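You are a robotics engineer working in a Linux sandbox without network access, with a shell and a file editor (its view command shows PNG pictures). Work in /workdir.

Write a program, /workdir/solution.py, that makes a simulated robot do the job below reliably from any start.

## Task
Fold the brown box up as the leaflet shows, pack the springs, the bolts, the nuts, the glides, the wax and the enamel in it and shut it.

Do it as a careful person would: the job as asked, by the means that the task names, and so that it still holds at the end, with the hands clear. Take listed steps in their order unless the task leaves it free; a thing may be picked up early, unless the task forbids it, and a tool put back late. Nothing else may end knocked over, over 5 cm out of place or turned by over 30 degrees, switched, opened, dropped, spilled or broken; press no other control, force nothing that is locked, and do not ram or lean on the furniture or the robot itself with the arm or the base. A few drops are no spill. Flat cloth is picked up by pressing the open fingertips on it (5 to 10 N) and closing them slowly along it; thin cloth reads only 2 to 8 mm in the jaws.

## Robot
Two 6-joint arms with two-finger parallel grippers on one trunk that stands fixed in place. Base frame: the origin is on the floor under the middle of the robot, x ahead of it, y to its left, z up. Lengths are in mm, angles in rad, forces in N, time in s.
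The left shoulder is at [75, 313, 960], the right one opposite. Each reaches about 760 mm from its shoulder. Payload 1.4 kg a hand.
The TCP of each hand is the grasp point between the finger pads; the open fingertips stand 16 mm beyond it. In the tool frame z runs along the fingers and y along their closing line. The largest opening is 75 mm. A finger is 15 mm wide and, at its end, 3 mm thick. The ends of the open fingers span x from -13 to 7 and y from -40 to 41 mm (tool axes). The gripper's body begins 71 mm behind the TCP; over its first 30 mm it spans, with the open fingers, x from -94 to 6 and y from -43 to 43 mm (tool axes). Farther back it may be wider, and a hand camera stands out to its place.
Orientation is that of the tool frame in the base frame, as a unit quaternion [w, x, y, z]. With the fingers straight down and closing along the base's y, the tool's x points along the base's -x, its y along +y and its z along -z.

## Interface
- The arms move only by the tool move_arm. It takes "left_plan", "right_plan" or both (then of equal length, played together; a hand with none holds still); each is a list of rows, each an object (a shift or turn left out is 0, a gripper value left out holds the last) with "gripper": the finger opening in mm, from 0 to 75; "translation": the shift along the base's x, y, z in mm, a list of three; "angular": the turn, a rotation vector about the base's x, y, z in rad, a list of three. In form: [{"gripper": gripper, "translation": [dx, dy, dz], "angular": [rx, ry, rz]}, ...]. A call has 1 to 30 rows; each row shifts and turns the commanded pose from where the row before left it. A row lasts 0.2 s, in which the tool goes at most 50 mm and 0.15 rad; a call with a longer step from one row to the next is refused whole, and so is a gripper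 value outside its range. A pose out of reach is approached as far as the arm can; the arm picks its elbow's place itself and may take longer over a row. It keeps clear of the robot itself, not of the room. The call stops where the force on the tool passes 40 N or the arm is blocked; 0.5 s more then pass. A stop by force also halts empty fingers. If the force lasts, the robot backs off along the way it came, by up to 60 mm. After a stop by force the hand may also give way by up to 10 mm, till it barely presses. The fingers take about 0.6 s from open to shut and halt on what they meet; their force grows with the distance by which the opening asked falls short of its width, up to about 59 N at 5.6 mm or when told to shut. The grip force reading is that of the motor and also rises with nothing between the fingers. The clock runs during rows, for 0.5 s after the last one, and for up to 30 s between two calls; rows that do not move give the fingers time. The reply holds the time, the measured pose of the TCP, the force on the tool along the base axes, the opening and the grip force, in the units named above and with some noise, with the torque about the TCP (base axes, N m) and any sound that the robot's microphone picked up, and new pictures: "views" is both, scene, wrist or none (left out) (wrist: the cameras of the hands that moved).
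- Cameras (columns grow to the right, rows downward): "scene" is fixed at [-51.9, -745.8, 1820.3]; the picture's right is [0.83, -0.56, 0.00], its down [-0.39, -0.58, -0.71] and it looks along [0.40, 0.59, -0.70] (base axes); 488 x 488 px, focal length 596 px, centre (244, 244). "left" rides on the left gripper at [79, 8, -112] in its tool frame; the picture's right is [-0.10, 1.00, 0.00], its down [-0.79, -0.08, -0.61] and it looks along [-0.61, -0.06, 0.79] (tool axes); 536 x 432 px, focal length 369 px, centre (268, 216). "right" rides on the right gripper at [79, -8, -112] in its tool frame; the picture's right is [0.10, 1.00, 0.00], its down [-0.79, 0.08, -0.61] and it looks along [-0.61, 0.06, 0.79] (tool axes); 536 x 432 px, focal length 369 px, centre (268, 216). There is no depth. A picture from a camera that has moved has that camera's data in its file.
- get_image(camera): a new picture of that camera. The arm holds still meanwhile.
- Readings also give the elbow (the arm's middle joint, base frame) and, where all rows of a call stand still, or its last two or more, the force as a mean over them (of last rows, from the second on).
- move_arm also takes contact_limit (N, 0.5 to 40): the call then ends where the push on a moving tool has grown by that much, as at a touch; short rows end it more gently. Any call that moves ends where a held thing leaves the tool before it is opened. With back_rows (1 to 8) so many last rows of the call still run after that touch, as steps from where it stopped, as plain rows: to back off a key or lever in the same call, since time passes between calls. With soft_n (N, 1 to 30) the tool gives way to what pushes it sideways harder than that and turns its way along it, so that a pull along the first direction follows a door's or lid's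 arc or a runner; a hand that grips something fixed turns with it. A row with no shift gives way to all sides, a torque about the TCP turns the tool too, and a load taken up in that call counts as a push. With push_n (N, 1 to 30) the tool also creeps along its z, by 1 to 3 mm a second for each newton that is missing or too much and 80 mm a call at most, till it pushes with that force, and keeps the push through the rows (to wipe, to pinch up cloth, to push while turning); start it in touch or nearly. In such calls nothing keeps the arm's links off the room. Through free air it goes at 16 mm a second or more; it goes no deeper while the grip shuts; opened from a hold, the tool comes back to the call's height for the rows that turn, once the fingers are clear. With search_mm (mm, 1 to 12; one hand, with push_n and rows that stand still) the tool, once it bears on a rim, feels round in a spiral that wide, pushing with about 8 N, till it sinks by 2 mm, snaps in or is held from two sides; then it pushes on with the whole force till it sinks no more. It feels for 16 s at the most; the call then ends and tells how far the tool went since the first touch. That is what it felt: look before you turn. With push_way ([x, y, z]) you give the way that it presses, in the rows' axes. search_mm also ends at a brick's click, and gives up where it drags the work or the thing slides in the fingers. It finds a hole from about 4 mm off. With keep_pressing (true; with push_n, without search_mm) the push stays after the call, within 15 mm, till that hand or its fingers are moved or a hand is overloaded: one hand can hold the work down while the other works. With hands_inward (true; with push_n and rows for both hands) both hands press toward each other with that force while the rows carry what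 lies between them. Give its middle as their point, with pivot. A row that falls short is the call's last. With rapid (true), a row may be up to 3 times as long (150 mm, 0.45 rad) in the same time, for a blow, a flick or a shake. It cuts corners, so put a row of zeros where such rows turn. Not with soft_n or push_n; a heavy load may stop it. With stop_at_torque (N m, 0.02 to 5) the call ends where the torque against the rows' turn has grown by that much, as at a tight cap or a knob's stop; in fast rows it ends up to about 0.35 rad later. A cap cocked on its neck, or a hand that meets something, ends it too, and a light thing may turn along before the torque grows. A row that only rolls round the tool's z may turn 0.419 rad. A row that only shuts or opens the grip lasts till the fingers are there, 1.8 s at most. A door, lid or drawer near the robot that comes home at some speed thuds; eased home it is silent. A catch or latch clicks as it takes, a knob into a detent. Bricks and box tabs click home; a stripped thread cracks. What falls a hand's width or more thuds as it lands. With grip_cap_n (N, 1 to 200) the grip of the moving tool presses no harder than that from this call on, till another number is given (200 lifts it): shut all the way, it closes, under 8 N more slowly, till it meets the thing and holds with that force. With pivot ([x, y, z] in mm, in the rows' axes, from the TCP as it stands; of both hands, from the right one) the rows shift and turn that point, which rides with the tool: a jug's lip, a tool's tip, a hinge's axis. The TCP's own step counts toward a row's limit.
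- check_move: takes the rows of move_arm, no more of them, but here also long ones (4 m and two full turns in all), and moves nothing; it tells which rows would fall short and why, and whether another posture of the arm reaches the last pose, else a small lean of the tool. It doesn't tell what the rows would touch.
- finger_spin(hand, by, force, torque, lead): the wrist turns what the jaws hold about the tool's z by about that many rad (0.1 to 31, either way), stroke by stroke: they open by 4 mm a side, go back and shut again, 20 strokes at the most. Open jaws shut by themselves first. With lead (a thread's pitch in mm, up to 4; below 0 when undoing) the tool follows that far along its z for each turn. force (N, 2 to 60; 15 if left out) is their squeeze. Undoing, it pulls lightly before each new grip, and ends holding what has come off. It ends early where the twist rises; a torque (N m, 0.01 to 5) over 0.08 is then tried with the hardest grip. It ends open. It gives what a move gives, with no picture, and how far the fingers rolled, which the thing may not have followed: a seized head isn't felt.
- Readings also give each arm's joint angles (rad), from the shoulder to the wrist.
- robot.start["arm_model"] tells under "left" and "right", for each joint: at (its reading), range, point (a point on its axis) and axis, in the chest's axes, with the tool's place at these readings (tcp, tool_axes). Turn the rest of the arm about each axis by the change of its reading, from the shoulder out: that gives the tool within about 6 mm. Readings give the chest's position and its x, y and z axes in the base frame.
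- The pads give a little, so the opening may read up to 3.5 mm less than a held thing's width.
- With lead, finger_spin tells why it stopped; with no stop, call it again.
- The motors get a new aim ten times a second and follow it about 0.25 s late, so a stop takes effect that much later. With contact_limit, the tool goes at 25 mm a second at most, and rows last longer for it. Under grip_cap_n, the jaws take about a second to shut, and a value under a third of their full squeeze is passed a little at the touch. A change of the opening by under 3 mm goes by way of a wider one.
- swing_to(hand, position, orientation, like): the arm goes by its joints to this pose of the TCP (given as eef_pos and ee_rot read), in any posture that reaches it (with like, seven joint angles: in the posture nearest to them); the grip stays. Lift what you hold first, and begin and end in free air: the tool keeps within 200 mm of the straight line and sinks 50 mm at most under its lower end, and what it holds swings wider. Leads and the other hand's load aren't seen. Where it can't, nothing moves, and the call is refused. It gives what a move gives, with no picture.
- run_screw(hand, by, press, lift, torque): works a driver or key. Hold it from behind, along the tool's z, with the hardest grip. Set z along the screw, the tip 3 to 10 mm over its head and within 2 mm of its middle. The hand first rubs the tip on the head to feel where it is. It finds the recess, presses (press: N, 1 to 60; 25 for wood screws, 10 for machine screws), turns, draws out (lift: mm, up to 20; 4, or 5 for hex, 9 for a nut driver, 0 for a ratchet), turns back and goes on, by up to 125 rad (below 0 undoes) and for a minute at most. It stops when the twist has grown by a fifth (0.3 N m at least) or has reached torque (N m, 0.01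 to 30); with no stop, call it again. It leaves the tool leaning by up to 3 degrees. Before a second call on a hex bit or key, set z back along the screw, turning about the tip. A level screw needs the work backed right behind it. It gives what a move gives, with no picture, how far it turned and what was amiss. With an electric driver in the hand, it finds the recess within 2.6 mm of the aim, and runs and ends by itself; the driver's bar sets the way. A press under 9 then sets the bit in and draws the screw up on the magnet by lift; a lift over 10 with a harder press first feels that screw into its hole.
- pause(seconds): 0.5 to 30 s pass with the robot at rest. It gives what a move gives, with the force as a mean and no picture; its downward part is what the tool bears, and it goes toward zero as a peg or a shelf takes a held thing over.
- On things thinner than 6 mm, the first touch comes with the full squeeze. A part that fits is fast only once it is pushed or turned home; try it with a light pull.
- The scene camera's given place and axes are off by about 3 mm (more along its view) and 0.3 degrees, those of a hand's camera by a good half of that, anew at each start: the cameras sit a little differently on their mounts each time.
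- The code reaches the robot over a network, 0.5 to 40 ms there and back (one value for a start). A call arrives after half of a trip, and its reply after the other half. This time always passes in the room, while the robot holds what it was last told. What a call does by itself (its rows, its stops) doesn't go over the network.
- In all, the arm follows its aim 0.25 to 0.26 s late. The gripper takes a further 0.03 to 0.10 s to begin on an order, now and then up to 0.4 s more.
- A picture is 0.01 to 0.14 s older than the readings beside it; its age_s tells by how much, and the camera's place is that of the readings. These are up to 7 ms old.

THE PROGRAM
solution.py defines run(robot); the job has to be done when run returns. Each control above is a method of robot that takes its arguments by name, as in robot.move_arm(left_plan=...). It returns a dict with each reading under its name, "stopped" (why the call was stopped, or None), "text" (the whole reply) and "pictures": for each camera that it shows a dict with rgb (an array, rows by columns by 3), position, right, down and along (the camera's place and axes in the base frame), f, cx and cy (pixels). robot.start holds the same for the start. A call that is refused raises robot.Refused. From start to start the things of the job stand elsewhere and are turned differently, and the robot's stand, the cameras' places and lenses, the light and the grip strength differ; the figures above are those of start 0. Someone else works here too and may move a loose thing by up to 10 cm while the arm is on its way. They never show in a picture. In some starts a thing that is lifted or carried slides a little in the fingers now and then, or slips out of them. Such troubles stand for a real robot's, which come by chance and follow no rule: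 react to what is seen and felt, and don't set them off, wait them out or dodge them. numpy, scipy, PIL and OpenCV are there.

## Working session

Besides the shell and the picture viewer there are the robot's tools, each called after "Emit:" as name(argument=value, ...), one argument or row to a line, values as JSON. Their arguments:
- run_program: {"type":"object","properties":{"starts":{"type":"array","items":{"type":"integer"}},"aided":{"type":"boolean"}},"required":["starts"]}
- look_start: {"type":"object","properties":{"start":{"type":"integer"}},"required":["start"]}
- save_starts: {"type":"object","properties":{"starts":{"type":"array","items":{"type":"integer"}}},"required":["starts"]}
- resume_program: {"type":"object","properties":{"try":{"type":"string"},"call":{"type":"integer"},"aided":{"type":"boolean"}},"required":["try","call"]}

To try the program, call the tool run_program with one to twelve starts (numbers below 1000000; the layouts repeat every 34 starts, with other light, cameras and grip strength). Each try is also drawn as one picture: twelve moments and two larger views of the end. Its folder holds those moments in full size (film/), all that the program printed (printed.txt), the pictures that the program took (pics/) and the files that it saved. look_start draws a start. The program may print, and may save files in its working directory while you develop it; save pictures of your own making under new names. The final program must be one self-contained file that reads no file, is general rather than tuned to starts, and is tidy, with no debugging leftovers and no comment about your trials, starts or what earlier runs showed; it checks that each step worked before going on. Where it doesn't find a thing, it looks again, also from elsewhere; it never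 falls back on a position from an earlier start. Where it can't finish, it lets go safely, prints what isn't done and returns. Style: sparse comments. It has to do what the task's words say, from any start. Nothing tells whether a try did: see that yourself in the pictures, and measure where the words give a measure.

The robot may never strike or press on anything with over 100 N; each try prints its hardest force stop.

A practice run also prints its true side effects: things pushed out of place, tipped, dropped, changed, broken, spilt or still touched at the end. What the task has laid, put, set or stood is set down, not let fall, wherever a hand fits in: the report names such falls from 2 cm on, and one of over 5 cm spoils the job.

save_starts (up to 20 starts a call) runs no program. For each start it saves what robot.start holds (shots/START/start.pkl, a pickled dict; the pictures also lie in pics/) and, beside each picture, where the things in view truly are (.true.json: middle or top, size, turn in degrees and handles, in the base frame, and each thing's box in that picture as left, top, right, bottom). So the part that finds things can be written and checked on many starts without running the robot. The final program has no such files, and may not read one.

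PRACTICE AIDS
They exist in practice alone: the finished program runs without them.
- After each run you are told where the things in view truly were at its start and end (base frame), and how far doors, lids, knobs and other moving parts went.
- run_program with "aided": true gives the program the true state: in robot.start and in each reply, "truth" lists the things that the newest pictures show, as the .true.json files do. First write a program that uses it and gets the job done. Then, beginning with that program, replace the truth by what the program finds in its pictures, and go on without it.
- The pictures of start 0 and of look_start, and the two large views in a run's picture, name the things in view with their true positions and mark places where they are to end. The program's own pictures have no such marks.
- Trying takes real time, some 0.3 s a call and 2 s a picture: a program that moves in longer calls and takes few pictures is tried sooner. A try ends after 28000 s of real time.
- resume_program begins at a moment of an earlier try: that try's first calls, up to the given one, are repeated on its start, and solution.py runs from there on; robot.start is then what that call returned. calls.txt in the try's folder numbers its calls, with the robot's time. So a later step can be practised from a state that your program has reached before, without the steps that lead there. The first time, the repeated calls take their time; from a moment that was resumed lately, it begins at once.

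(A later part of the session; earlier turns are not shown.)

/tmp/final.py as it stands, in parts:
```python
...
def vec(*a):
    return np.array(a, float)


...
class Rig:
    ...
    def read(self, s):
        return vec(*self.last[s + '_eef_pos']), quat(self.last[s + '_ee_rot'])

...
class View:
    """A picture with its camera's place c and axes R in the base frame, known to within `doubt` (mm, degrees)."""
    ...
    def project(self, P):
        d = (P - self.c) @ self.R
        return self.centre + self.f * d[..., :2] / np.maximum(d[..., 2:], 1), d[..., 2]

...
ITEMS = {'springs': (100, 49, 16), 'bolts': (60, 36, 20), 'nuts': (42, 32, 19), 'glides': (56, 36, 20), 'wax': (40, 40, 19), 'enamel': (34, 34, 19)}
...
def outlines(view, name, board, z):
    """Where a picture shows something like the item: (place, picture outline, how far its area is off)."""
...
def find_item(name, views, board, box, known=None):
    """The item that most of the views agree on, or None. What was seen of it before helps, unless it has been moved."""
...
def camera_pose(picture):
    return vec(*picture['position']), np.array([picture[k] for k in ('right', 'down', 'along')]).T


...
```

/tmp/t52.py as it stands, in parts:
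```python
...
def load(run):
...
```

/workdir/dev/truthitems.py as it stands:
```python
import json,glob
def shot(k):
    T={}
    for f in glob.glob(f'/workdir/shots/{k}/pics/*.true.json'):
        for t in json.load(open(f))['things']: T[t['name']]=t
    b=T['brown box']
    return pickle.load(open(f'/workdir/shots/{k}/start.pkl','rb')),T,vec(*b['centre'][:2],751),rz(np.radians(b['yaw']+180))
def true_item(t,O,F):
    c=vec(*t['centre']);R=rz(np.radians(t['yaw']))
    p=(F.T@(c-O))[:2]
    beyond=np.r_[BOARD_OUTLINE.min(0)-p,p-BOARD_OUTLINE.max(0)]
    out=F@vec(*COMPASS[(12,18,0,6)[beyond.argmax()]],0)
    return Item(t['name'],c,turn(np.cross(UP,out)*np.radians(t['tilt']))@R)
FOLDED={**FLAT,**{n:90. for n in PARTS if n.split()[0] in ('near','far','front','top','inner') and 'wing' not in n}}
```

View /tmp/m.png

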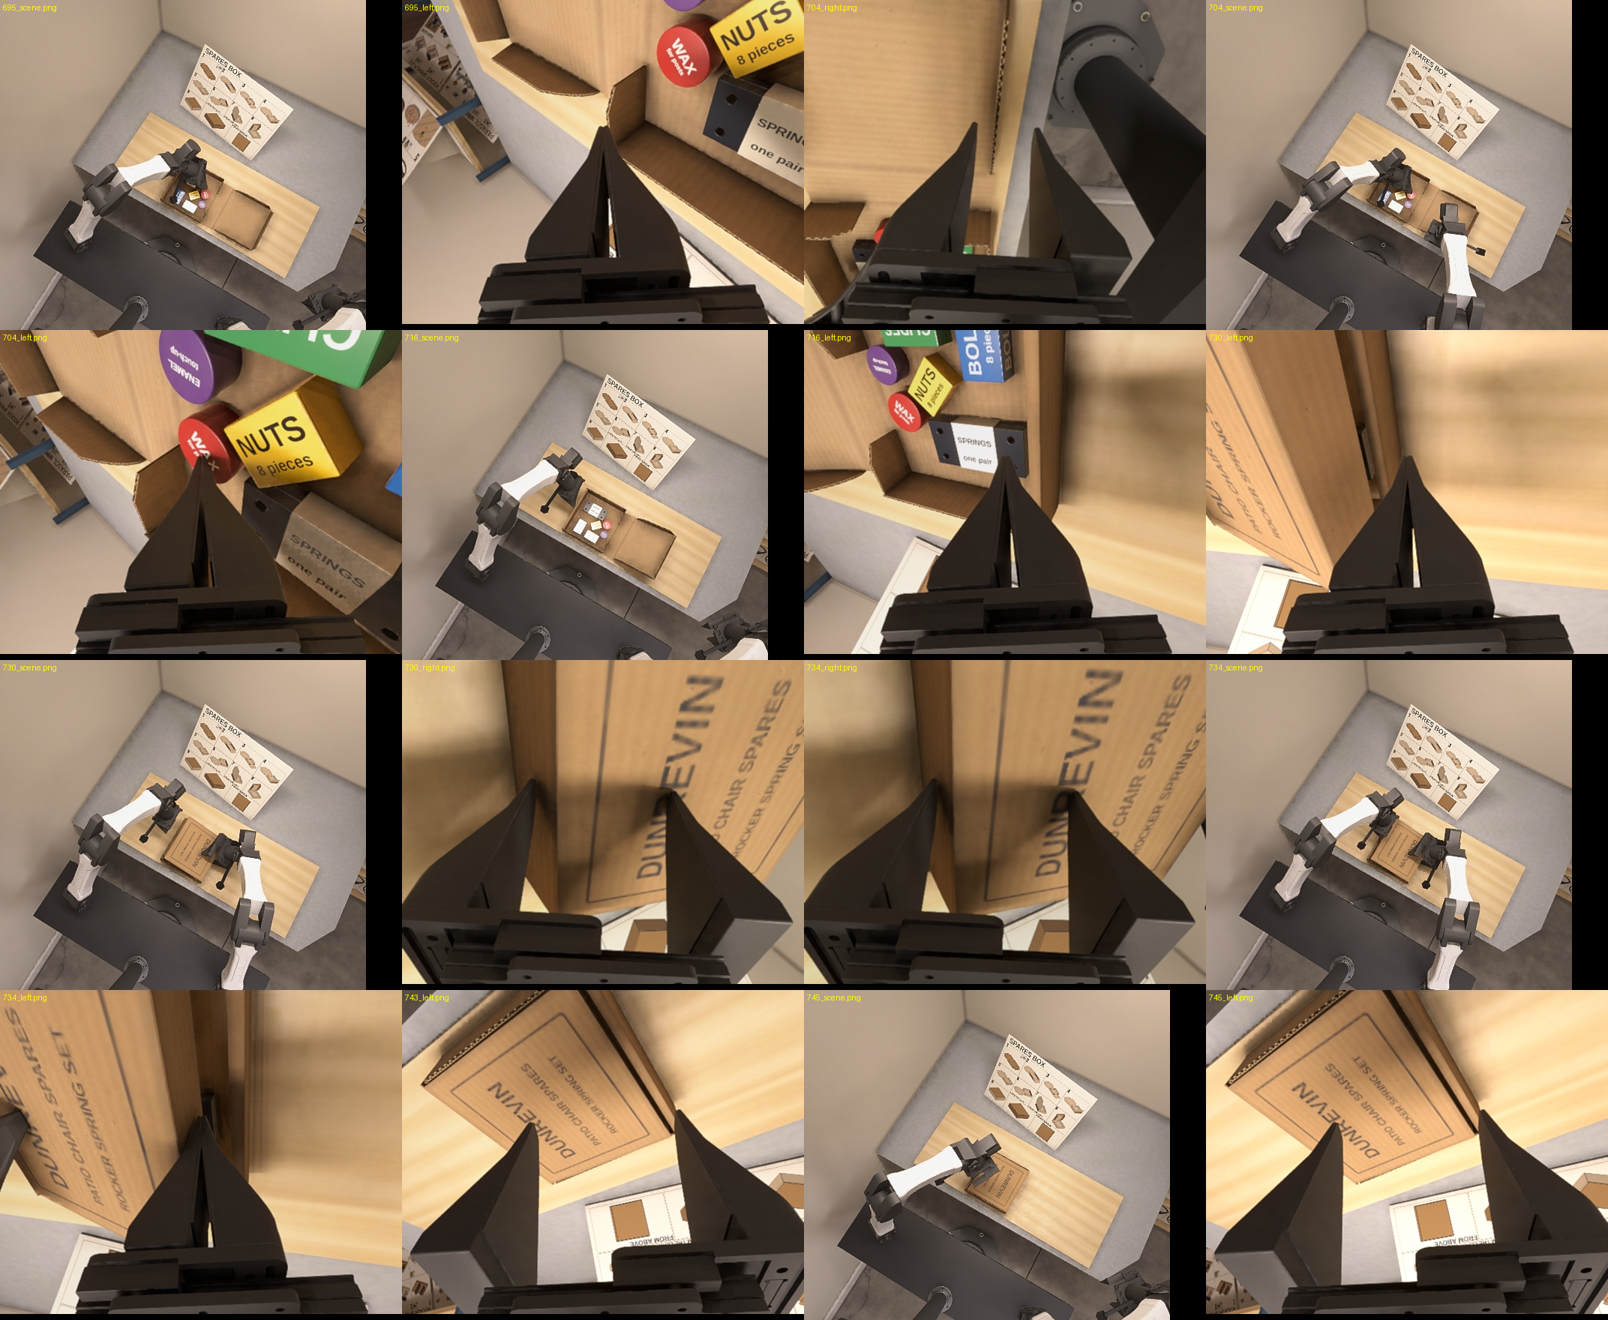

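```bash
cd /workdir; ls runs/062_start37/film | head -30; cat runs/062_start37/pics/745_left.json | cut -c1-600; echo; for k in $(ls -d runs/061_start* runs/060_start* runs/058_start*); do echo $k $(grep -a -E "lid" $k/out.txt | tail -2 | cut -c1-330); done | head -40; sed -n 1,30p dev/fold.py; sed -n '/def fold_over/,/def fold_ear/p' dev/fold.py
```

```text
00_0s.png
01_109s.png
02_296s.png
03_534s.png
04_706s.png
05_887s.png
06_1183s.png
07_1323s.png
08_1427s.png
09_1579s.png
10_1729s.png
11_1832s.png
{"position": [310.9, 170.9, 1046.4], "right": [0.5189, 0.8538, 0.0431], "down": [0.5804, -0.3889, 0.7155], "along": [0.6276, -0.3463, -0.6973], "f": 368.7, "cx": 268.0, "cy": 216.0, "age_s": 0.105}

runs/058_start0 782 look 197 0.77 moved [-47. 27.] err [ 0.2 -9.5] -0.4 tilt 0 {} OFF {'top': '88/83.5', 'back': '96/87.8', 'lid': '82/94.3', 'near wing': '104/91.8'} NEW {'lid': 94.3, 'flap': 85.5} 785 peek end {'near': 90.8, 'far': 90.1, 'front': 89.5, 'top': 83.5, 'inner': 95.7, 'back': 87.8, 'lid': 94.3, 'flap': 85.5, 'near wing': 91.8, 'far wing': 96.4, 'near front ear': 89.6, 'near back ear': 89.5, 'far front ear': 89.6, 'far back ear': 89.8}
runs/058_start11 734 look 194 0.85 moved [11. -8.] err [-0.7 -0.5] -0.2 tilt 0 {} OFF {'near wing': '95/88.1', 'near back ear': '83/90.0'} NEW {'lid': 94.1, 'flap': 85.6} 737 peek end {'near': 89.7, 'far': 91.1, 'front': 89.5, 'top': 90.8, 'inner': 88.4, 'back': 87.8, 'lid': 94.1, 'flap': 85.6, 'near wing': 88.1, 'far wing': 102.8, 'near front ear': 89.6, 'near back ear': 90.0, 'far front ear': 89.6, 'far back ear': 90.0}
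runs/058_start12 plan slide [-30.9 -29.1 0. ] 513 peek end {'near': 90.5, 'far': 87.9, 'front': 0.9, 'top': 3.8, 'inner': 32.3, 'back': 0.0, 'lid': -0.0, 'flap': 0.0, 'near wing': 0.2, 'far wing': 0.1, 'near front ear': 4.5, 'near back ear': 5.2, 'far front ear': 85.9, 'far back ear': 87.6}
runs/058_start14 717 look 197 0.84 moved [-23. 5.] err [-0.9 -1.2] 0.4 tilt 0 {} OFF {'lid': '90/94.3', 'near wing': '100/89.9'} NEW {'lid': 94.3, 'flap': 85.5} 720 peek end {'near': 90.0, 'far': 90.2, 'front': 89.5, 'top': 89.3, 'inner': 89.9, 'back': 87.8, 'lid': 94.3, 'flap': 85.5, 'near wing': 89.9, 'far wing': 97.0, 'near front ear': 89.6, 'near back ear': 90.0, 'far front ear': 89.6, 'far back ear': 90.0}
runs/058_start17 !! lid the lid does not stay shut 866 peek end {'near': 88.7, 'far': 89.3, 'front': 89.5, 'top': 82.2, 'inner': 97.0, 'back': 43.1, 'lid': 27.5, 'flap': 91.1, 'near wing': 77.1, 'far wing': 100.7, 'near front ear': 89.9, 'near back ear': 87.0, 'far front ear': 89.6, 'far back ear': 85.9}
runs/058_start18 837 look 183 0.66 moved [-62. -4.] err [-1.8 17.1] 1.0 tilt 0 {} OFF {'lid': '91/85.2', 'near wing': '97/88.1', 'far wing': '-1/-5.2', 'near back ear': '84/90.0', 'far back ear': '-22/-36.4'} NEW {} 840 peek end {'near': 89.9, 'far': 88.8, 'front': 89.5, 'top': 85.8, 'inner': 93.4, 'back': 87.4, 'lid': 85.2, 'flap': 91.8, 'near wing': 88.1, 'far wing': -5.2, 'near front ear': 89.6, 'near back ear': 90.0, 'far front ear': 89.6, 'far back ear': -36.4}
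runs/058_start2 !! lid the lid does not stay shut 819 peek end {'near': 89.6, 'far': 91.2, 'front': 89.5, 'top': 93.5, 'inner': 85.7, 'back': 2.6, 'lid': -2.6, 'flap': 73.7, 'near wing': 89.6, 'far wing': 92.0, 'near front ear': 89.6, 'near back ear': 85.0, 'far front ear': 89.6, 'far back ear': 88.2}
runs/058_start3 780 look 172 0.88 moved [-59. 2.] err [ 0.1 -1.7] 0.7 tilt 0 {'lid': '94/94.3 s29'} OFF {'top': '88/94.2', 'inner': '92/85.0', 'near back ear': '82/89.5'} NEW {'flap': 85.5} 783 peek end {'near': 89.7, 'far': 90.0, 'front': 89.5, 'top': 94.2, 'inner': 85.0, 'back': 87.7, 'lid': 94.3, 'flap': 85.5, 'near wing': 90.6, 'far wing': 91.6, 'near front ear': 89.6, 'near back ear': 89.5, 'far front ear': 89.6, 'far back ear': 90.0}
runs/058_start4 699 look 203 0.87 moved [ 7. -12.] err [ 0.2 -0.3] -0.3 tilt 0 {'lid': '93/94.3 s33'} OFF {'near wing': '101/89.7'} NEW {'flap': 85.5} 702 peek end {'near': 89.6, 'far': 89.6, 'front': 89.5, 'top': 90.5, 'inner': 88.7, 'back': 87.8, 'lid': 94.3, 'flap': 85.5, 'near wing': 89.7, 'far wing': 96.1, 'near front ear': 89.6, 'near back ear': 89.5, 'far front ear': 89.6, 'far back ear': 90.0}
runs/058_start7 23 survey glides true [ -73. -407. 10.] err [-3.6 0.8 -1.3] yaw 0 tilt 2/0 330 peek end {'near': 82.3, 'far': 87.4, 'front': 35.4, 'top': 56.8, 'inner': 5.0, 'back': 0.1, 'lid': -0.1, 'flap': 0.0, 'near wing': 0.0, 'far wing': 0.0, 'near front ear': 87.0, 'near back ear': 85.4, 'far front ear': 88.4, 'far back ear': 89.1}
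runs/058_start8 774 look 175 0.95 moved [1. 7.] err [0.2 0.7] 0.1 tilt 0 {} OFF {'top': '88/82.9', 'inner': '92/96.2', 'lid': '90/94.3', 'near wing': '96/91.6', 'near back ear': '82/89.5', 'far back ear': '85/90.0'} NEW {'lid': 94.3, 'flap': 85.5} 777 peek end {'near': 90.0, 'far': 89.6, 'front': 89.5, 'top': 82.9, 'inner': 96.2, 'back': 87.8, 'lid': 94.3, 'flap': 85.5, 'near wing': 91.6, 'far wing': 91.0, 'near front ear': 89.6, 'near back ear': 89.5, 'far front ear': 90.0, 'far back ear': 90.0}
runs/058_start9 1054 look 198 0.88 moved [-64. 11.] err [-0.3 -0.4] -1.1 tilt 0 {'lid': '94/94.3 s34'} OFF {'top': '88/77.5', 'inner': '92/101.6'} NEW {'flap': 85.5} 1057 peek end {'near': 89.6, 'far': 90.0, 'front': 89.6, 'top': 77.5, 'inner': 101.6, 'back': 87.8, 'lid': 94.3, 'flap': 85.5, 'near wing': 88.1, 'far wing': 95.6, 'near front ear': 89.6, 'near back ear': 92.6, 'far front ear': 90.0, 'far back ear': 90.1}
runs/060_start21 756 look 189 0.80 moved [12. 9.] err [-0. 1.6] -0.6 tilt 0 {} OFF {'top': '88/92.1', 'inner': '92/87.1', 'near wing': '103/90.2'} NEW {'lid': 94.1, 'flap': 85.7} 759 peek end {'near': 90.1, 'far': 90.9, 'front': 89.5, 'top': 92.1, 'inner': 87.1, 'back': 87.7, 'lid': 94.1, 'flap': 85.7, 'near wing': 90.2, 'far wing': 94.1, 'near front ear': 89.6, 'near back ear': 90.0, 'far front ear': 89.6, 'far back ear': 90.0}
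runs/060_start22 701 look 209 0.86 moved [-63. -9.] err [-1.1 0.6] 0.1 tilt 0 {'lid': '90/94.3 s38'} OFF {'top': '88/82.8', 'inner': '92/96.4', 'near wing': '97/88.1', 'near back ear': '83/90.0', 'far back ear': '82/90.0'} NEW {'flap': 85.5} 704 peek end {'near': 89.7, 'far': 90.1, 'front': 89.5, 'top': 82.8, 'inner': 96.4, 'back': 87.8, 'lid': 94.3, 'flap': 85.5, 'near wing': 88.1, 'far wing': 93.0, 'near front ear': 89.6, 'near back ear': 90.0, 'far front ear': 90.1, 'far back ear': 90.0}
runs/060_start23 755 look 198 0.91 moved [ 34. -32.] err [-24.1 34.6] 6.3 tilt 0 {'lid': '93/94.3 s33'} OFF {'near wing': '104/90.8', 'near back ear': '85/89.5'} NEW {'flap': 85.5} 758 peek end {'near': 89.9, 'far': 89.6, 'front': 89.5, 'top': 86.9, 'inner': 92.4, 'back': 87.8, 'lid': 94.3, 'flap': 85.5, 'near wing': 90.8, 'far wing': 94.5, 'near front ear': 87.6, 'near back ear': 89.5, 'far front ear': 89.6, 'far back ear': 90.0}
runs/060_start25 Not done: packing, the wings and the flap, shutting the lid (not packed: springs) 588 peek end {'near': 90.2, 'far': 90.3, 'front': 89.5, 'top': 90.0, 'inner': 89.2, 'back': 0.1, 'lid': -0.1, 'flap': 0.0, 'near wing': 0.0, 'far wing': -0.0, 'near front ear': 89.6, 'near back ear': 97.3, 'far front ear': 87.6, 'far back ear': 86.6}
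runs/060_start31 919 look 185 0.90 moved [ 36. -14.] err [-27.5 -12.3] 8.1 tilt 0 {} OFF {'near wing': '98/92.8', 'near back ear': '85/90.5'} NEW {'lid': 94.1, 'flap': 85.7} 922 peek end {'near': 91.0, 'far': 89.7, 'front': 89.5, 'top': 86.8, 'inner': 92.4, 'back': 87.8, 'lid': 94.1, 'flap': 85.7, 'near wing': 92.8, 'far wing': 94.4, 'near front ear': 89.6, 'near back ear': 90.5, 'far front ear': 89.6, 'far back ear': 90.1}
runs/060_start32 755 look 189 0.85 moved [ -5. -20.] err [-0.2 -1. ] -0.2 tilt 0 {'lid': '92/94.0 s29'} OFF {'flap': '92/85.8', 'near wing': '82/90.4', 'far wing': '91/95.3', 'near back ear': '84/91.3', 'far back ear': '86/90.1'} NEW {'flap': 85.8} 758 peek end {'near': 90.8, 'far': 89.9, 'front': 89.5, 'top': 90.6, 'inner': 88.6, 'back': 87.7, 'lid': 94.0, 'flap': 85.8, 'near wing': 90.4, 'far wing': 95.3, 'near front ear': 89.6, 'near back ear': 91.3, 'far front ear': 89.6, 'far back ear': 90.1}
runs/060_start36 672 look 184 0.84 moved [-47. -4.] err [0.3 0.3] -0.1 tilt 0 {} OFF {'near wing': '83/91.9'} NEW {'lid': 94.3, 'flap': 85.5} 675 peek end {'near': 91.1, 'far': 90.1, 'front': 89.5, 'top': 90.9, 'inner': 88.3, 'back': 87.8, 'lid': 94.3, 'flap': 85.5, 'near wing': 91.9, 'far wing': 93.8, 'near front ear': 89.6, 'near back ear': 90.0, 'far front ear': 90.4, 'far back ear': 90.0}
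runs/060_start40 709 look 202 0.89 moved [-37. -16.] err [0. 0.3] 0.3 tilt 0 {'lid': '91/94.3 s35'} OFF {'near wing': '100/91.3', 'near back ear': '86/90.0'} NEW {'flap': 85.5} 712 peek end {'near': 91.0, 'far': 89.9, 'front': 89.5, 'top': 86.1, 'inner': 93.1, 'back': 87.8, 'lid': 94.3, 'flap': 85.5, 'near wing': 91.3, 'far wing': 93.8, 'near front ear': 89.6, 'near back ear': 90.0, 'far front ear': 90.0, 'far back ear': 90.0}
runs/060_start43 741 look 199 0.89 moved [-54. 8.] err [-0. 0.3] -0.6 tilt 0 {} OFF {'lid': '90/94.3', 'near wing': '99/92.1', 'near back ear': '83/89.5', 'far back ear': '85/90.0'} NEW {'lid': 94.3, 'flap': 85.5} 744 peek end {'near': 89.7, 'far': 89.6, 'front': 89.5, 'top': 90.0, 'inner': 89.3, 'back': 87.8, 'lid': 94.3, 'flap': 85.5, 'near wing': 92.1, 'far wing': 95.8, 'near front ear': 89.6, 'near back ear': 89.5, 'far front ear': 89.6, 'far back ear': 90.0}
runs/060_start46 707 look 171 0.92 moved [-70. 7.] err [-0.6 -0.5] 0.3 tilt 0 {} OFF {'near wing': '95/89.7', 'near back ear': '84/90.0'} NEW {'lid': 94.3, 'flap': 85.5} 710 peek end {'near': 90.0, 'far': 89.9, 'front': 89.5, 'top': 90.3, 'inner': 88.9, 'back': 87.7, 'lid': 94.3, 'flap': 85.5, 'near wing': 89.7, 'far wing': 93.3, 'near front ear': 89.6, 'near back ear': 90.0, 'far front ear': 89.6, 'far back ear': 90.0}
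runs/060_start51 925 look 217 0.84 moved [-1. 1.] err [-0.2 -7.9] -0.2 tilt 0 {} OFF {'near wing': '98/89.9', 'near back ear': '85/89.5', 'far back ear': '85/90.0'} NEW {'lid': 93.6, 'flap': 86.2} 928 peek end {'near': 89.6, 'far': 91.1, 'front': 89.5, 'top': 85.8, 'inner': 93.4, 'back': 87.7, 'lid': 93.6, 'flap': 86.2, 'near wing': 89.9, 'far wing': 90.8, 'near front ear': 89.6, 'near back ear': 89.5, 'far front ear': 89.6, 'far back ear': 90.0}
runs/060_start52 826 look 199 0.93 moved [-53. -1.] err [-0.5 0.9] 0.8 tilt 0 {'lid': '90/92.4 s35'} OFF {'near wing': '100/91.0'} NEW {'flap': 87.3} 829 peek end {'near': 90.4, 'far': 90.8, 'front': 89.5, 'top': 87.1, 'inner': 92.1, 'back': 87.6, 'lid': 92.4, 'flap': 87.3, 'near wing': 91.0, 'far wing': 93.4, 'near front ear': 89.6, 'near back ear': 90.1, 'far front ear': 89.6, 'far back ear': 93.4}
runs/061_start20 710 look 203 0.90 moved [10. -1.] err [0.5 0.8] 0.3 tilt 0 {} OFF {'near wing': '97/91.4'} NEW {'lid': 94.3, 'flap': 85.5} 713 peek end {'near': 90.7, 'far': 90.7, 'front': 89.5, 'top': 87.9, 'inner': 91.4, 'back': 87.8, 'lid': 94.3, 'flap': 85.5, 'near wing': 91.4, 'far wing': 95.5, 'near front ear': 88.9, 'near back ear': 90.0, 'far front ear': 90.1, 'far back ear': 90.0}
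runs/061_start24 688 look 217 0.88 moved [10. 3.] err [-0.5 -0.6] 0.2 tilt 0 {} OFF {'near back ear': '84/90.0', 'far back ear': '85/90.0'} NEW {'lid': 94.3, 'flap': 85.5} 691 peek end {'near': 90.4, 'far': 90.2, 'front': 89.5, 'top': 88.3, 'inner': 90.9, 'back': 87.8, 'lid': 94.3, 'flap': 85.5, 'near wing': 90.9, 'far wing': 95.1, 'near front ear': 89.6, 'near back ear': 90.0, 'far front ear': 89.6, 'far back ear': 90.0}
runs/061_start26 650 look 194 0.88 moved [10. 4.] err [ 0.9 -0.2] 0.4 tilt 0 {'lid': '92/94.3 s30'} OFF {'near back ear': '85/90.0', 'far back ear': '84/90.0'} NEW {'flap': 85.5} 653 peek end {'near': 90.9, 'far': 90.0, 'front': 89.5, 'top': 88.9, 'inner': 90.3, 'back': 87.8, 'lid': 94.3, 'flap': 85.5, 'near wing': 90.3, 'far wing': 95.6, 'near front ear': 89.6, 'near back ear': 90.0, 'far front ear': 89.6, 'far back ear': 90.0}
runs/061_start27 726 look 196 0.87 moved [-14. -9.] err [ 1.1 -0.8] -0.5 tilt 0 {} OFF {'near wing': '97/88.8', 'near back ear': '84/90.0', 'far back ear': '85/90.0'} NEW {'lid': 93.9, 'flap': 85.9} 729 peek end {'near': 91.0, 'far': 91.1, 'front': 89.5, 'top': 85.8, 'inner': 93.4, 'back': 87.7, 'lid': 93.9, 'flap': 85.9, 'near wing': 88.8, 'far wing': 96.4, 'near front ear': 89.6, 'near back ear': 90.0, 'far front ear': 89.6, 'far back ear': 90.0}
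runs/061_start28 725 look 188 0.89 moved [-22. 9.] err [0.1 0.3] -0.8 tilt 0 {} OFF {'near wing': '100/90.2'} NEW {'lid': 94.3, 'flap': 85.5} 728 peek end {'near': 89.6, 'far': 89.6, 'front': 89.5, 'top': 89.4, 'inner': 89.8, 'back': 87.8, 'lid': 94.3, 'flap': 85.5, 'near wing': 90.2, 'far wing': 95.6, 'near front ear': 89.6, 'near back ear': 89.5, 'far front ear': 89.6, 'far back ear': 90.0}
runs/061_start29 Not done: packing, the wings and the flap, shutting the lid (not packed: springs) 1119 peek end {'near': 90.8, 'far': 90.9, 'front': 89.5, 'top': 85.5, 'inner': 93.7, 'back': 0.0, 'lid': -0.0, 'flap': 0.0, 'near wing': 0.1, 'far wing': 0.1, 'near front ear': 89.6, 'near back ear': 90.6, 'far front ear': 89.6, 'far back ear': 88.2}
runs/061_start30 819 look 205 0.96 moved [-49. 2.] err [-1.3 -1.2] 0.1 tilt 0 {} OFF {'near wing': '101/92.4', 'near back ear': '83/90.0', 'far back ear': '86/90.0'} NEW {'lid': 94.3, 'flap': 85.5} 822 peek end {'near': 90.2, 'far': 89.6, 'front': 89.5, 'top': 87.3, 'inner': 91.9, 'back': 87.8, 'lid': 94.3, 'flap': 85.5, 'near wing': 92.4, 'far wing': 94.1, 'near front ear': 89.6, 'near back ear': 90.0, 'far front ear': 89.6, 'far back ear': 90.0}
runs/061_start33 648 look 214 0.87 moved [ 2. -3.] err [0.1 0.3] 0.6 tilt 0 {} OFF {'top': '88/81.3', 'inner': '92/97.8', 'near wing': '96/90.8', 'near back ear': '84/90.0', 'far back ear': '86/90.0'} NEW {'lid': 94.3, 'flap': 85.5} 651 peek end {'near': 90.0, 'far': 91.1, 'front': 89.5, 'top': 81.3, 'inner': 97.8, 'back': 87.8, 'lid': 94.3, 'flap': 85.5, 'near wing': 90.8, 'far wing': 95.5, 'near front ear': 89.6, 'near back ear': 90.0, 'far front ear': 90.1, 'far back ear': 90.0}
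runs/061_start59 752 look 195 0.82 moved [-21. -12.] err [ 0.7 -0.7] -0.1 tilt 0 {'lid': '95/94.3 s34'} OFF {'near wing': '101/90.3', 'far back ear': '81/90.0'} NEW {'flap': 85.5} 755 peek end {'near': 89.8, 'far': 89.8, 'front': 89.5, 'top': 91.0, 'inner': 88.2, 'back': 87.8, 'lid': 94.3, 'flap': 85.5, 'near wing': 90.3, 'far wing': 93.7, 'near front ear': 89.6, 'near back ear': 89.5, 'far front ear': 89.6, 'far back ear': 90.0}
runs/061_start65 878 look 212 0.91 moved [57. -9.] err [-26.3 -12.5] 8.3 tilt 0 {} OFF {'top': '88/93.6', 'inner': '92/85.7', 'flap': '90/85.5', 'near wing': '101/92.7', 'far back ear': '83/90.0'} NEW {'lid': 94.3, 'flap': 85.5} 881 peek end {'near': 90.2, 'far': 89.7, 'front': 89.5, 'top': 93.6, 'inner': 85.7, 'back': 87.8, 'lid': 94.3, 'flap': 85.5, 'near wing': 92.7, 'far wing': 95.7, 'near front ear': 89.6, 'near back ear': 90.0, 'far front ear': 89.6, 'far back ear': 90.0}
runs/061_start85 774 look 179 0.86 moved [19. 29.] err [-15.1 -41.4] -2.7 tilt 0 {'lid': '91/94.3 s35'} OFF {'near wing': '104/92.0'} NEW {'flap': 85.5} 777 peek end {'near': 89.6, 'far': 89.8, 'front': 89.5, 'top': 89.4, 'inner': 89.8, 'back': 87.8, 'lid': 94.3, 'flap': 85.5, 'near wing': 92.0, 'far wing': 94.2, 'near front ear': 89.6, 'near back ear': 89.5, 'far front ear': 89.6, 'far back ear': 90.0}
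runs/061_start86 744 look 174 0.89 moved [-75. -5.] err [-0.2 0.5] 0.4 tilt 0 {} OFF {'near wing': '99/88.1', 'near back ear': '84/90.0'} NEW {'lid': 94.3, 'flap': 85.5} 747 peek end {'near': 89.9, 'far': 90.0, 'front': 89.5, 'top': 89.1, 'inner': 90.2, 'back': 87.8, 'lid': 94.3, 'flap': 85.5, 'near wing': 88.1, 'far wing': 95.3, 'near front ear': 89.6, 'near back ear': 90.0, 'far front ear': 89.6, 'far back ear': 90.0}


ACROSS, ON_LID = (150, 125, 100), (100, 125)
# flap: how far from its crease the blank is held, the angle it is bent to, and the least angle it should then keep
BENDS = {'far': (ACROSS, 152, 88), 'near': (ACROSS, 152, 88), 'far wing': (ON_LID, 156, 87), 'near wing': (ON_LID, 156, 87), 'flap': (ON_LID, 132, 70)}
EARS = ('far front ear', 'near back ear', 'near front ear', 'far back ear')
Y = vec(0, 1, 0)
RAIL = vec(-88.5, 0, -72)


def lowest_corner(R):
    return -6 * np.clip(R[2, 0] * 8, -1, 1)


def between(a, b, n):
    """n ways that lead the fingertips from a to b."""
    start, end = a.tcp() + a.R @ TIP, b.tcp() + b.R @ TIP
    return [Way(start + (end - start) * k, turn(log(b.R @ a.R.T) * k) @ a.R) for k in np.linspace(0, 1, n)]


def ranges(name):
    """Guesses at how work on a flap may have left it: creases with the angles that they can have."""
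    if name in ('back', 'lid'):
        return [{'lid': (deg, deg), 'back': (deg // 2, 96)} for deg in (0, 18, 36, 54)] + [{'back': (89, 89), 'lid': (40, 98)}]
    if name == 'front':
        return [{'top': (top, top), 'inner': (inner, inner), 'front': (top // 2, 96)} for top, inner in ((0, 0), (20, 10), (50, 15), (50, 40), (70, 60), (85, 95))]
    return [{name: (-50 * (name in EARS), 124), **{ear: (-46, 10) for ear in EARS if PARTS[ear][0] == name}}]


def places_on(name):
    def fold_over(self, name, depths, final, least):
        """Pushes a raised flap up and over, far enough for it to spring back to upright."""
        (H, u, _), first = crease(self.angle, name), self.angle[name]
        axis, L = np.cross(u, UP), span(name)
        bite = min(15, L * np.sin(np.radians(first)) - 1.5)

        def make(place, R0, tilt):
            x, face, flat = lowest_corner(R0), -np.sign(R0[:, 1] @ u), 102 + tilt

            def way(deg, f=1):
                Q, R = swivel(axis, deg), swivel(axis, tilt) @ R0
                force = f * np.interp(deg, (45, 70, 100, 150), (5.5 + tilt / 6, 5, 4, 3.5)) * (Q @ UP if deg > 90 else -u)
                if deg > flat:
                    return Way(H + axis * place + Q @ ((L - np.interp(deg - flat, (5, 30), (bite, 15))) * u - 1.5 * UP), R, 0, force, (x, face * 3, 16))
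                return Way(H + axis * place + Q @ (L * u - 1.5 * UP), R, 0, force, (x, face * (3 + .21 * bite), 16 - bite))
            return way
        s, way, held = self.plan_flap(name, make, (first, 90, final), {0: 0, 8: 2.5, 16: 5.5, 24: 9}, depths, 18, (1, 2), [name])
        self.hold(OTHER[s], held)
        self.travel(s, way(first).by(u * 9), grip_cap_n=10)
        self.look(s)
        goal = final
        for _ in range(3):
            reached = self.bend(s, name, way, goal, held)
            seen = self.look(s, *ranges(name))
            if not 50 < self.angle[name] < least or seen.support[name] < 1.5:
                break
            goal = min(reached + min(final - self.angle[name] / .6, 14), final + 16)
        self.confirm(s, name, held, seen)

    def bend(self, s, name, way, final, held):
        """Drives a flap to an angle and dwells there, pushing harder while it lags. Gives the angle reached."""
        rig, (H, u, _) = self.rig, crease(self.angle, name)
        deg = now = reached = self.angle[name]
        outside = way(deg, 0).by(u * 9 + UP)
        rig.reach(s, [outside.by(UP * 40), outside], step=20, tol=1.5)
        self.lean_on(s, [way(deg, 0), way(deg)], held, rest=1)
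        extra, dwell = 0, [8, 4, 2, 1]
        for _ in range(22):
            was, deg = deg, np.clip(now + 13, deg, min(final, deg + (14 if deg < 115 else 10)))
            ways = [way(k) for k in ((was + deg) / 2, deg)]
            self.lean_on(s, [w.but(force=w.force + unit(w.force) * extra) for w in ways], held, step=4, rest=1 + (deg > 115))
            w = ways[-1]
            if deg == final and (w.p - rig.here(s, w.at, True).p) @ unit(w.force) < 2:
                rig.wait(dwell.pop())
            tip = rig.here(s, w.at, True).p
            lag = (w.p - tip) @ unit(w.force)
            now = deg - np.degrees(lag / np.hypot((tip - H) @ u, tip[2] - H[2])) if deg > 90 else deg
            reached = max(reached, now)
            rig.show(f'{deg:.0f} now {now:.0f} extra {extra:.1f}', s)  #D
            if not dwell or lag < -24:
                break
            extra = np.clip(extra + lag * np.interp(deg, (110, 150), (.2, .55)), -2.5 * (deg > 125), 8)
        peek(self, s, name)  #D
        clear = way(90, 0).by(u * 14)
        if lag < -24:
            self.lean_on(s, [rig.here(s).by(UP * 70), clear.by(UP * 55)], held, step=10)
        else:
            self.lean_on(s, [way(k, (k - 90) / 90) for k in np.linspace(deg - 8, 90, 5)] + [clear, clear.by(UP * 55)], held, step=10)
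        self.angle[name] = max(.6 * reached, self.angle[name])
        return reached

    def fold_ear(self, name, final):
```

```bash
cd /workdir; python3 - <<'E'
from PIL import Image, ImageDraw
names='004_scene 013_left 014_left 016_left 017_left 036_scene 030_right 033_right'.split()
W=Image.new('RGB',(536*4,488*2))
for i,n in enumerate(names):
    im=Image.open(f'runs/062_start41/pics/{n}.png').convert('RGB'); ImageDraw.Draw(im).text((4,4),n,fill=(255,255,0)); W.paste(im,(536*(i%4),488*(i//4)))
W.resize((1608,732)).save('/tmp/m.png')
E
sed -n '/^class View/,/^def /p' dev/see.py; grep -n "BOARD_OUTLINE =" dev/*.py; cat dev/d5.py | head -70; cat dev/b.sh dev/final.sh
```

```text
class View:
    """A picture with its camera's place c and axes R in the base frame, known to within `doubt` (mm, degrees)."""

    def __init__(self, picture, c, R, doubt, arms=(), solids=()):
        self.rgb, self.c, self.R, self.doubt = picture['rgb'], c, R, doubt
        self.f, self.centre = picture['f'], vec(picture['cx'], picture['cy']) - .5
        light = np.log(self.rgb.astype(np.float32) + 8)
        red, yellow = [c - np.percentile(c[::4, ::4], 15) for c in (light[..., 0] - light[..., 1], light[..., 1] - light[..., 2])]
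        self.tint = cv2.blur(np.dstack([red, yellow]), (3, 3))
        self.arms = np.zeros(red.shape, np.uint8)
        for balls in arms:
            uv, depth = self.project(balls[:, :3])
            for (u, v), z, r in zip(uv, depth, balls[:, 3]):
                if z > 2 * r:
                    cv2.circle(self.arms, (int(u), int(v)), int(self.f * r / z * .9), 1, -1)
        for points in solids:
            uv, depth = self.project(points)
            if depth.min() > 20:
                cv2.fillConvexPoly(self.arms, cv2.convexHull(uv.astype(np.int32)), 1)
        dark = (self.rgb.max(2) < 105) & (np.linalg.norm(self.tint, axis=2) < .3)
        hidden = cv2.dilate(cv2.morphologyEx(dark.astype(np.uint8), cv2.MORPH_OPEN, np.ones((5, 5))), np.ones((7, 7))) | self.arms
        self.planes = np.dstack([light.mean(2), red, yellow + red / 2, hidden]).astype(np.float32)

    def project(self, P):
        d = (P - self.c) @ self.R
        return self.centre + self.f * d[..., :2] / np.maximum(d[..., 2:], 1), d[..., 2]

    def slope(self, P):
        """Pixels per mm: how the pictures of points follow them."""
        d = (P - self.c) @ self.R
        z = np.maximum(d[:, 2], 1)[:, None, None]
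        return self.f / z * (self.R.T[:2] - d[:, :2, None] * self.R[:, 2] / z)

    def on_level(self, uv, z):
        rays = np.c_[(uv - self.centre) / self.f, np.ones(len(uv))] @ self.R.T
        return self.c + rays * (z - self.c[2]) / np.minimum(rays[:, 2:], -.05)

    def inside(self, uv, margin=3):
        return ((uv > margin) & (uv < vec(*self.rgb.shape[1::-1]) - 1 - margin)).all(-1)

    def sample(self, uv):
        uv = uv.astype(np.float32)
        return cv2.remap(self.planes, uv[..., 0], uv[..., 1], cv2.INTER_LINEAR, borderMode=cv2.BORDER_CONSTANT, borderValue=(4, 0, 0, 1))


def covered(placed, P, eye):
dev/see.py:5:BOARD_OUTLINE = np.array(both_halves([(170, -511.6), (170, 347.3)]))
exec(open('mock.py').read());exec(open('truthitems.py').read())
import io,contextlib
def one(k):
    global find_item
    S,T,O,F=shot(k);r=Mock(S);job=Folder(r);job.board=job.rig.o,job.rig.F=O,F;job.rig.wall=O[1]+525
    W={n:true_item(T[n],O,F) if n in T else Item(n,vec(O[0],O[1]-450,761),np.eye(3)) for n in ITEMS};job.loose=dict(W);job.rig.cal={s:np.zeros(18) for s in SIGN}
    rep=r.reply;H={}
    def reply():
        o=rep();o['pictures']=S['pictures'];job.rig.last=o
        for s in SIGN:
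            w=job.rig.here(s);p,R=F@w.tcp()+job.rig.o,F@w.R
            if s in H:
                n,h=H[s];W[n]=h.out_of(p,R)
                if r.grip[s]>0: W[n]=W[n].toppled();del H[s]
            if r.grip[s]==0 and s not in H:
                for n,it in W.items():
                    h=it.into(p,R)
                    if np.linalg.norm(h.c-PAD)<(36 if n=='springs' else 16) and abs(h.c[1])<8: H[s]=n,h
            if s in H: o[s+'_grip_width']=np.ptp(H[s][1].skin()[:,1]) if abs(H[s][1].R[1]).max()>.999 or is_round(H[s][0]) else 2*H[s][1].half[abs(H[s][1].R[1]).argmax()]
        return o
    r.reply=reply
    find_item=lambda name,*a:W[name]
    Packer.look=lambda *a:None
    Shot.view=lambda *a,**k:None
    nudge=Packer.nudge
    def nd(name): nudge(job,name);W[name]=job.loose[name]
    job.nudge=nd
    t=time.time()
    with contextlib.redirect_stdout(io.StringIO()) as f:
        for s in SIGN: job.park(s)
        def slide(shift,yaw=0):
            print('!! slide',shift,{n:it.into(job.rig.o,F).c for n,it in W.items()})
            for n,it in W.items():
                if within(PARTS['lid'][3],it.into(job.rig.o,F).c[None])[0]: W[n]=Item(n,it.c+F@shift,it.R)
            job.rig.o=job.rig.o+F@shift
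        job.slide_box=slide;job.seek_box=lambda:None
        try:
            job.draw_near(34);job.angle=dict(FOLDED);job.fill()
        except Trouble as e: print('!!',e)
    worst={}
    for n,s,p,R,g in r.trail:
        q=ik(s,p,R)[0];p,R=true_pose(s,q,np.zeros(18));hand=(hand_cloud(max(g,30))@R.T+p-O);b=arm_balls(s,q,g)
        for key,v in dict(wall=O[1]+525-leftmost(b),leaf=(200+.3*hand[:,2]-hand[:,0])[abs(hand[:,1])<260].min(initial=99),stand=(np.hypot(np.maximum(b[:,0]-162,0),np.maximum(b[:,2]-893,0))-b[:,3])[b[:,2]>815].min()).items():
            worst[key]=min(worst.get(key,(99,)),(round(v),n))
    L=f.getvalue().splitlines();open(f'/tmp/d5_{k}.txt','w').write(f.getvalue())
    return f'{k} calls {r.n} t {r.t:.0f} cpu {time.time()-t:.0f} {worst}\n'+''.join(l[:370]+'\n' for l in L if any(a in l for a in ('!!','nudge','REACH','MOCK',': ')))[:1500]
from multiprocessing import Pool
print(''.join(Pool(2).map(one,list(map(int,sys.argv[1:])),1)))
#!/bin/bash
cd /workdir/dev; ./build.sh kin.py rig3.py box.py see.py items.py eyes.py plan.py bench.py pack.py fold.py debug.py main.py harness.py
#!/bin/bash
cd /workdir/dev
(echo '"""Folds the mailer box as the leaflet shows, packs the six spares in it and shuts it."""'; cat kin.py rig3.py box.py see.py items.py eyes.py plan.py bench.py pack.py fold.py main.py) | grep -v '#D$' > ${1:-../solution.py}
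python3 -m py_compile ${1:-../solution.py}
```

View /tmp/m.png

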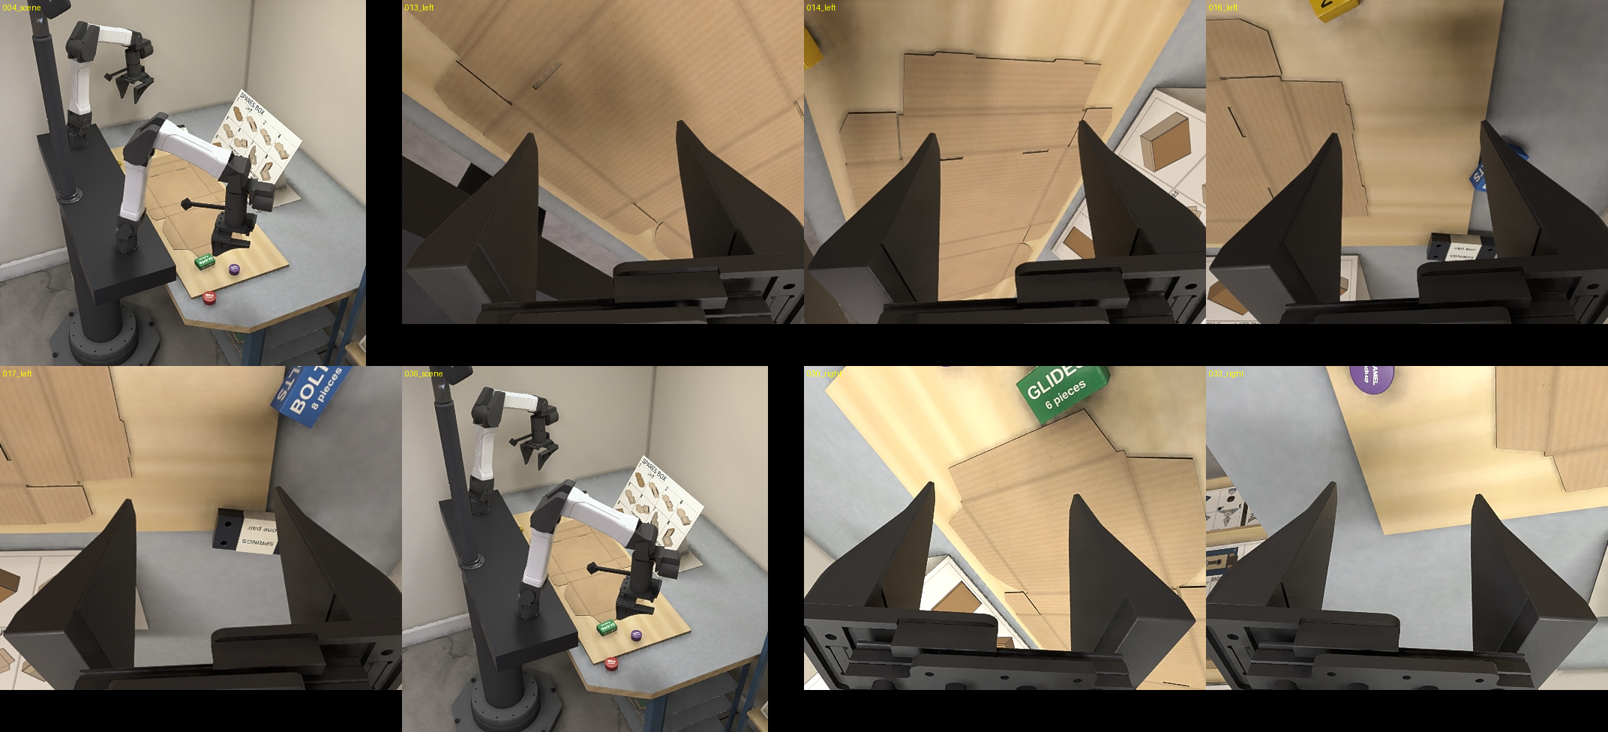

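```bash
cd /workdir/dev; export OMP_NUM_THREADS=1 OPENBLAS_NUM_THREADS=1; ./b.sh; cat > g1.py <<'E'
exec(open('mock.py').read());exec(open('truthitems.py').read())
import json
from PIL import Image
S,T,O,F=shot(7)
for n in ('004','036','478'):
    d=json.load(open(f'../runs/062_start41/pics/{n}_scene.json'))
    if 'position' not in d: d=json.load(open(f'../runs/062_start41/pics/000_scene.json'))
    d['rgb']=np.array(Image.open(f'../runs/062_start41/pics/{n}_scene.png').convert('RGB'))
    v=View(d,*camera_pose(d),(1,.05))
    print(n,[((p-O)@F,uv.mean(0),off) for p,uv,off in outlines(v,'bolts',(O,F),759)])
    it=find_item('bolts',[v],(O,F),O);print(it and it.c)
tiles=[];pl=[]
for k in range(34):
    S,T,O,F=shot(k);d=S['pictures']['scene'];v=View(d,*camera_pose(d),(1,.05))
    X,Yy=np.meshgrid(np.arange(400,-400,-5.),np.arange(600,-900,-5.),indexing='ij')
    P=np.dstack([X,Yy,X*0-11])@F.T+O
    uv=v.project(P)[0].astype(np.float32)
    im=cv2.remap(d['rgb'],uv[...,0],uv[...,1],cv2.INTER_LINEAR)
    for y in range(-800,600,200): im[:,(600-y)//5,1]=255
    for x in (-200,0,200): im[(400-x)//5,:,1]=255
    tiles.append(im)
    pl+=[(vec(*T[n]['centre'])-O)@F for n in ITEMS if n in T]
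pl=np.array(pl);print(pl.min(0),pl.max(0))
tiles+= [tiles[0]*0]
Image.fromarray(np.vstack([np.hstack(tiles[i:i+5]) for i in range(0,35,5)])).save('/tmp/m.png')
E
python3 g1.py
```

```text
004 [(array([-100. , -741.6,    8. ]), array([335.7, 465.8]), np.float64(0.29414337095024057))]
   fit bolts 0 1 [ 261.1 -700.6  750. ] tilt 0 misfit 0.00
[ 261.1 -700.6  750. ]
036 [(array([-100. , -741.4,    8. ]), array([336.1, 463.8]), np.float64(0.32775281974956005))]
   fit bolts 0 1 [ 260.5 -700.1  750. ] tilt 0 misfit 0.00
[ 260.5 -700.1  750. ]
478 [(array([-100.2, -741.1,    8. ]), array([335.6, 465.6]), np.float64(0.3146355858050056))]
   fit bolts 0 1 [ 260.2 -701.4  750. ] tilt 0 misfit 0.00
[ 260.2 -701.4  750. ]
[-194.5 -585.    -3. ] [196.5 388.   10. ]
```

View /tmp/m.png

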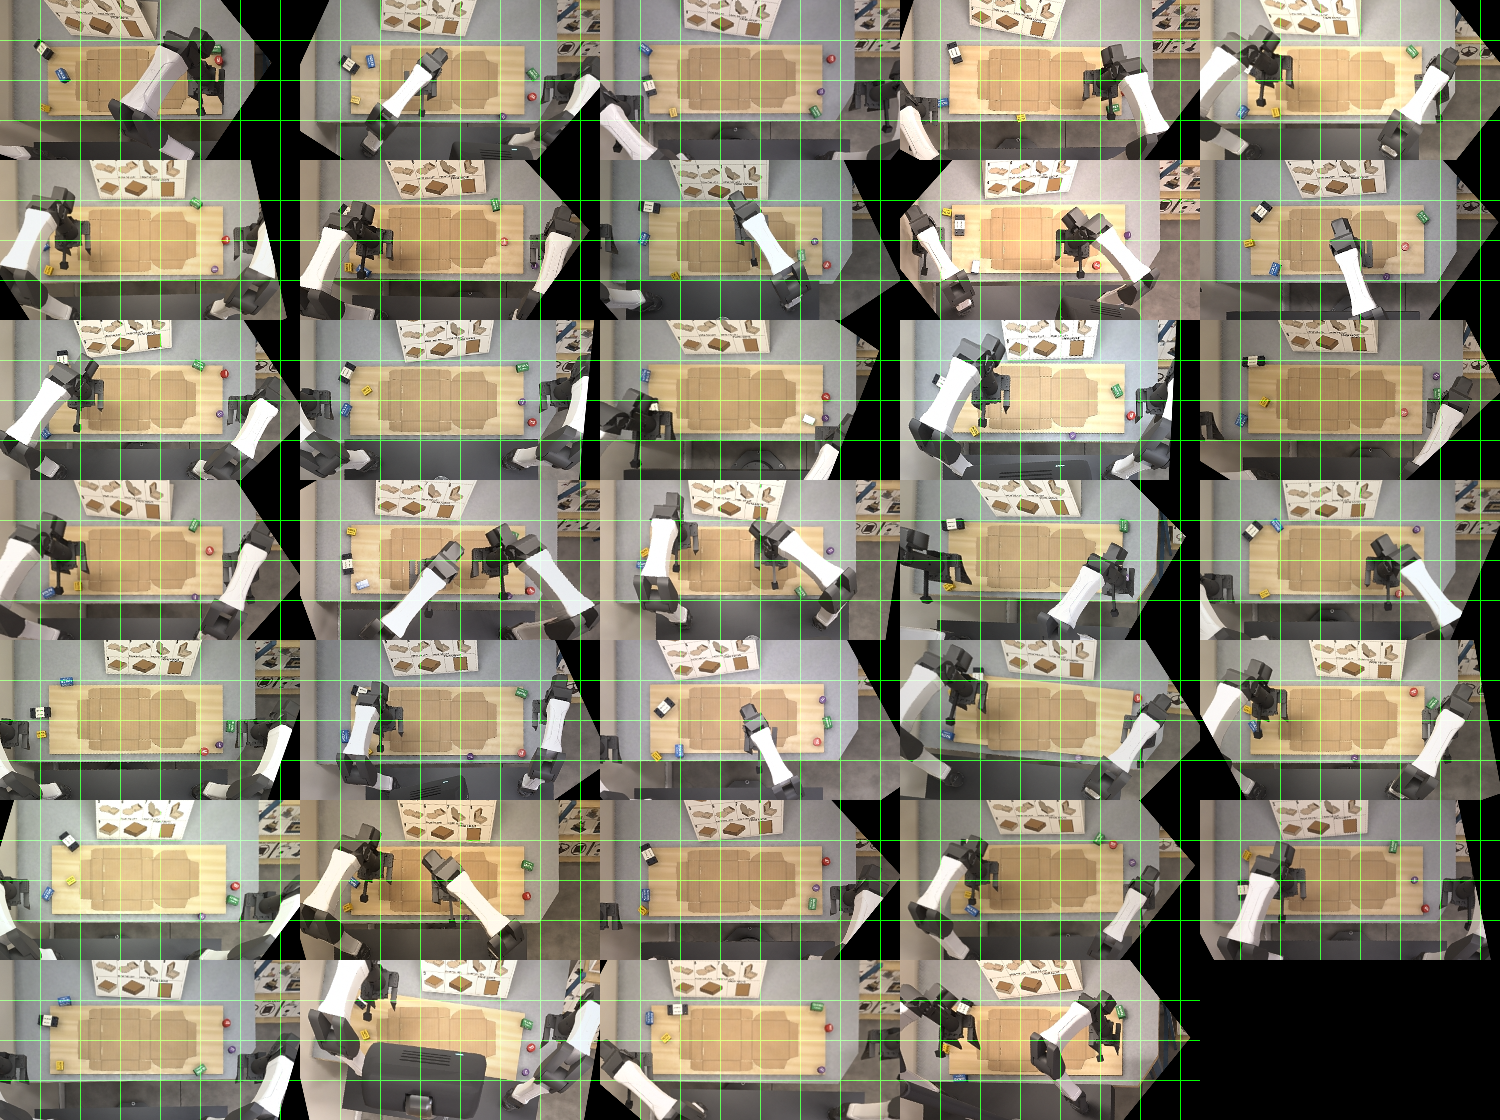

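```bash
cd /workdir; awk '$2>1060 && $2<1330' runs/062_start66/calls.txt | sed -n '1p;$p'; ls runs/062_start66/pics | grep png | sort -n | awk -F_ '$1>420 && $1<560' | sed 's/.png//' | tr '\n' ' '
```

```text
389 1062.1 s move_arm
489 1325.9 s move_arm
438_left 438_right 438_scene 448_left 451_left 453_left 456_left 457_left 459_left 462_left 463_left 466_left 468_left 471_left 472_left 475_left 478_left 481_left 482_left 485_left 487_left 501_left 514_left 532_scene 533_left 534_left 534_scene 535_left 538_left 540_left 549_left 549_scene 
```

```bash
cd /workdir; python3 - <<'E'
from PIL import Image, ImageDraw
names='448 451 453 456 457 459 462 463 466 468 471 472 475 478 481 482 485 487 501 514'.split()
W=Image.new('RGB',(536*5,432*4))
for i,n in enumerate(names):
    im=Image.open(f'runs/062_start66/pics/{n}_left.png').convert('RGB'); ImageDraw.Draw(im).text((4,4),n,fill=(255,255,0)); W.paste(im,(536*(i%5),432*(i//5)))
W.resize((1600,1032)).save('/tmp/m.png')
E
ls -la solution.py dev/old/final062.py; diff dev/pack.py dev/old/pack062.py && diff dev/items.py dev/old/items062.py && echo same
```

```text
-rw-r--r-- 1 agent agent 126113 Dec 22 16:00 dev/old/final062.py
-rw-r--r-- 1 agent agent 135560 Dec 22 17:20 solution.py
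same
```

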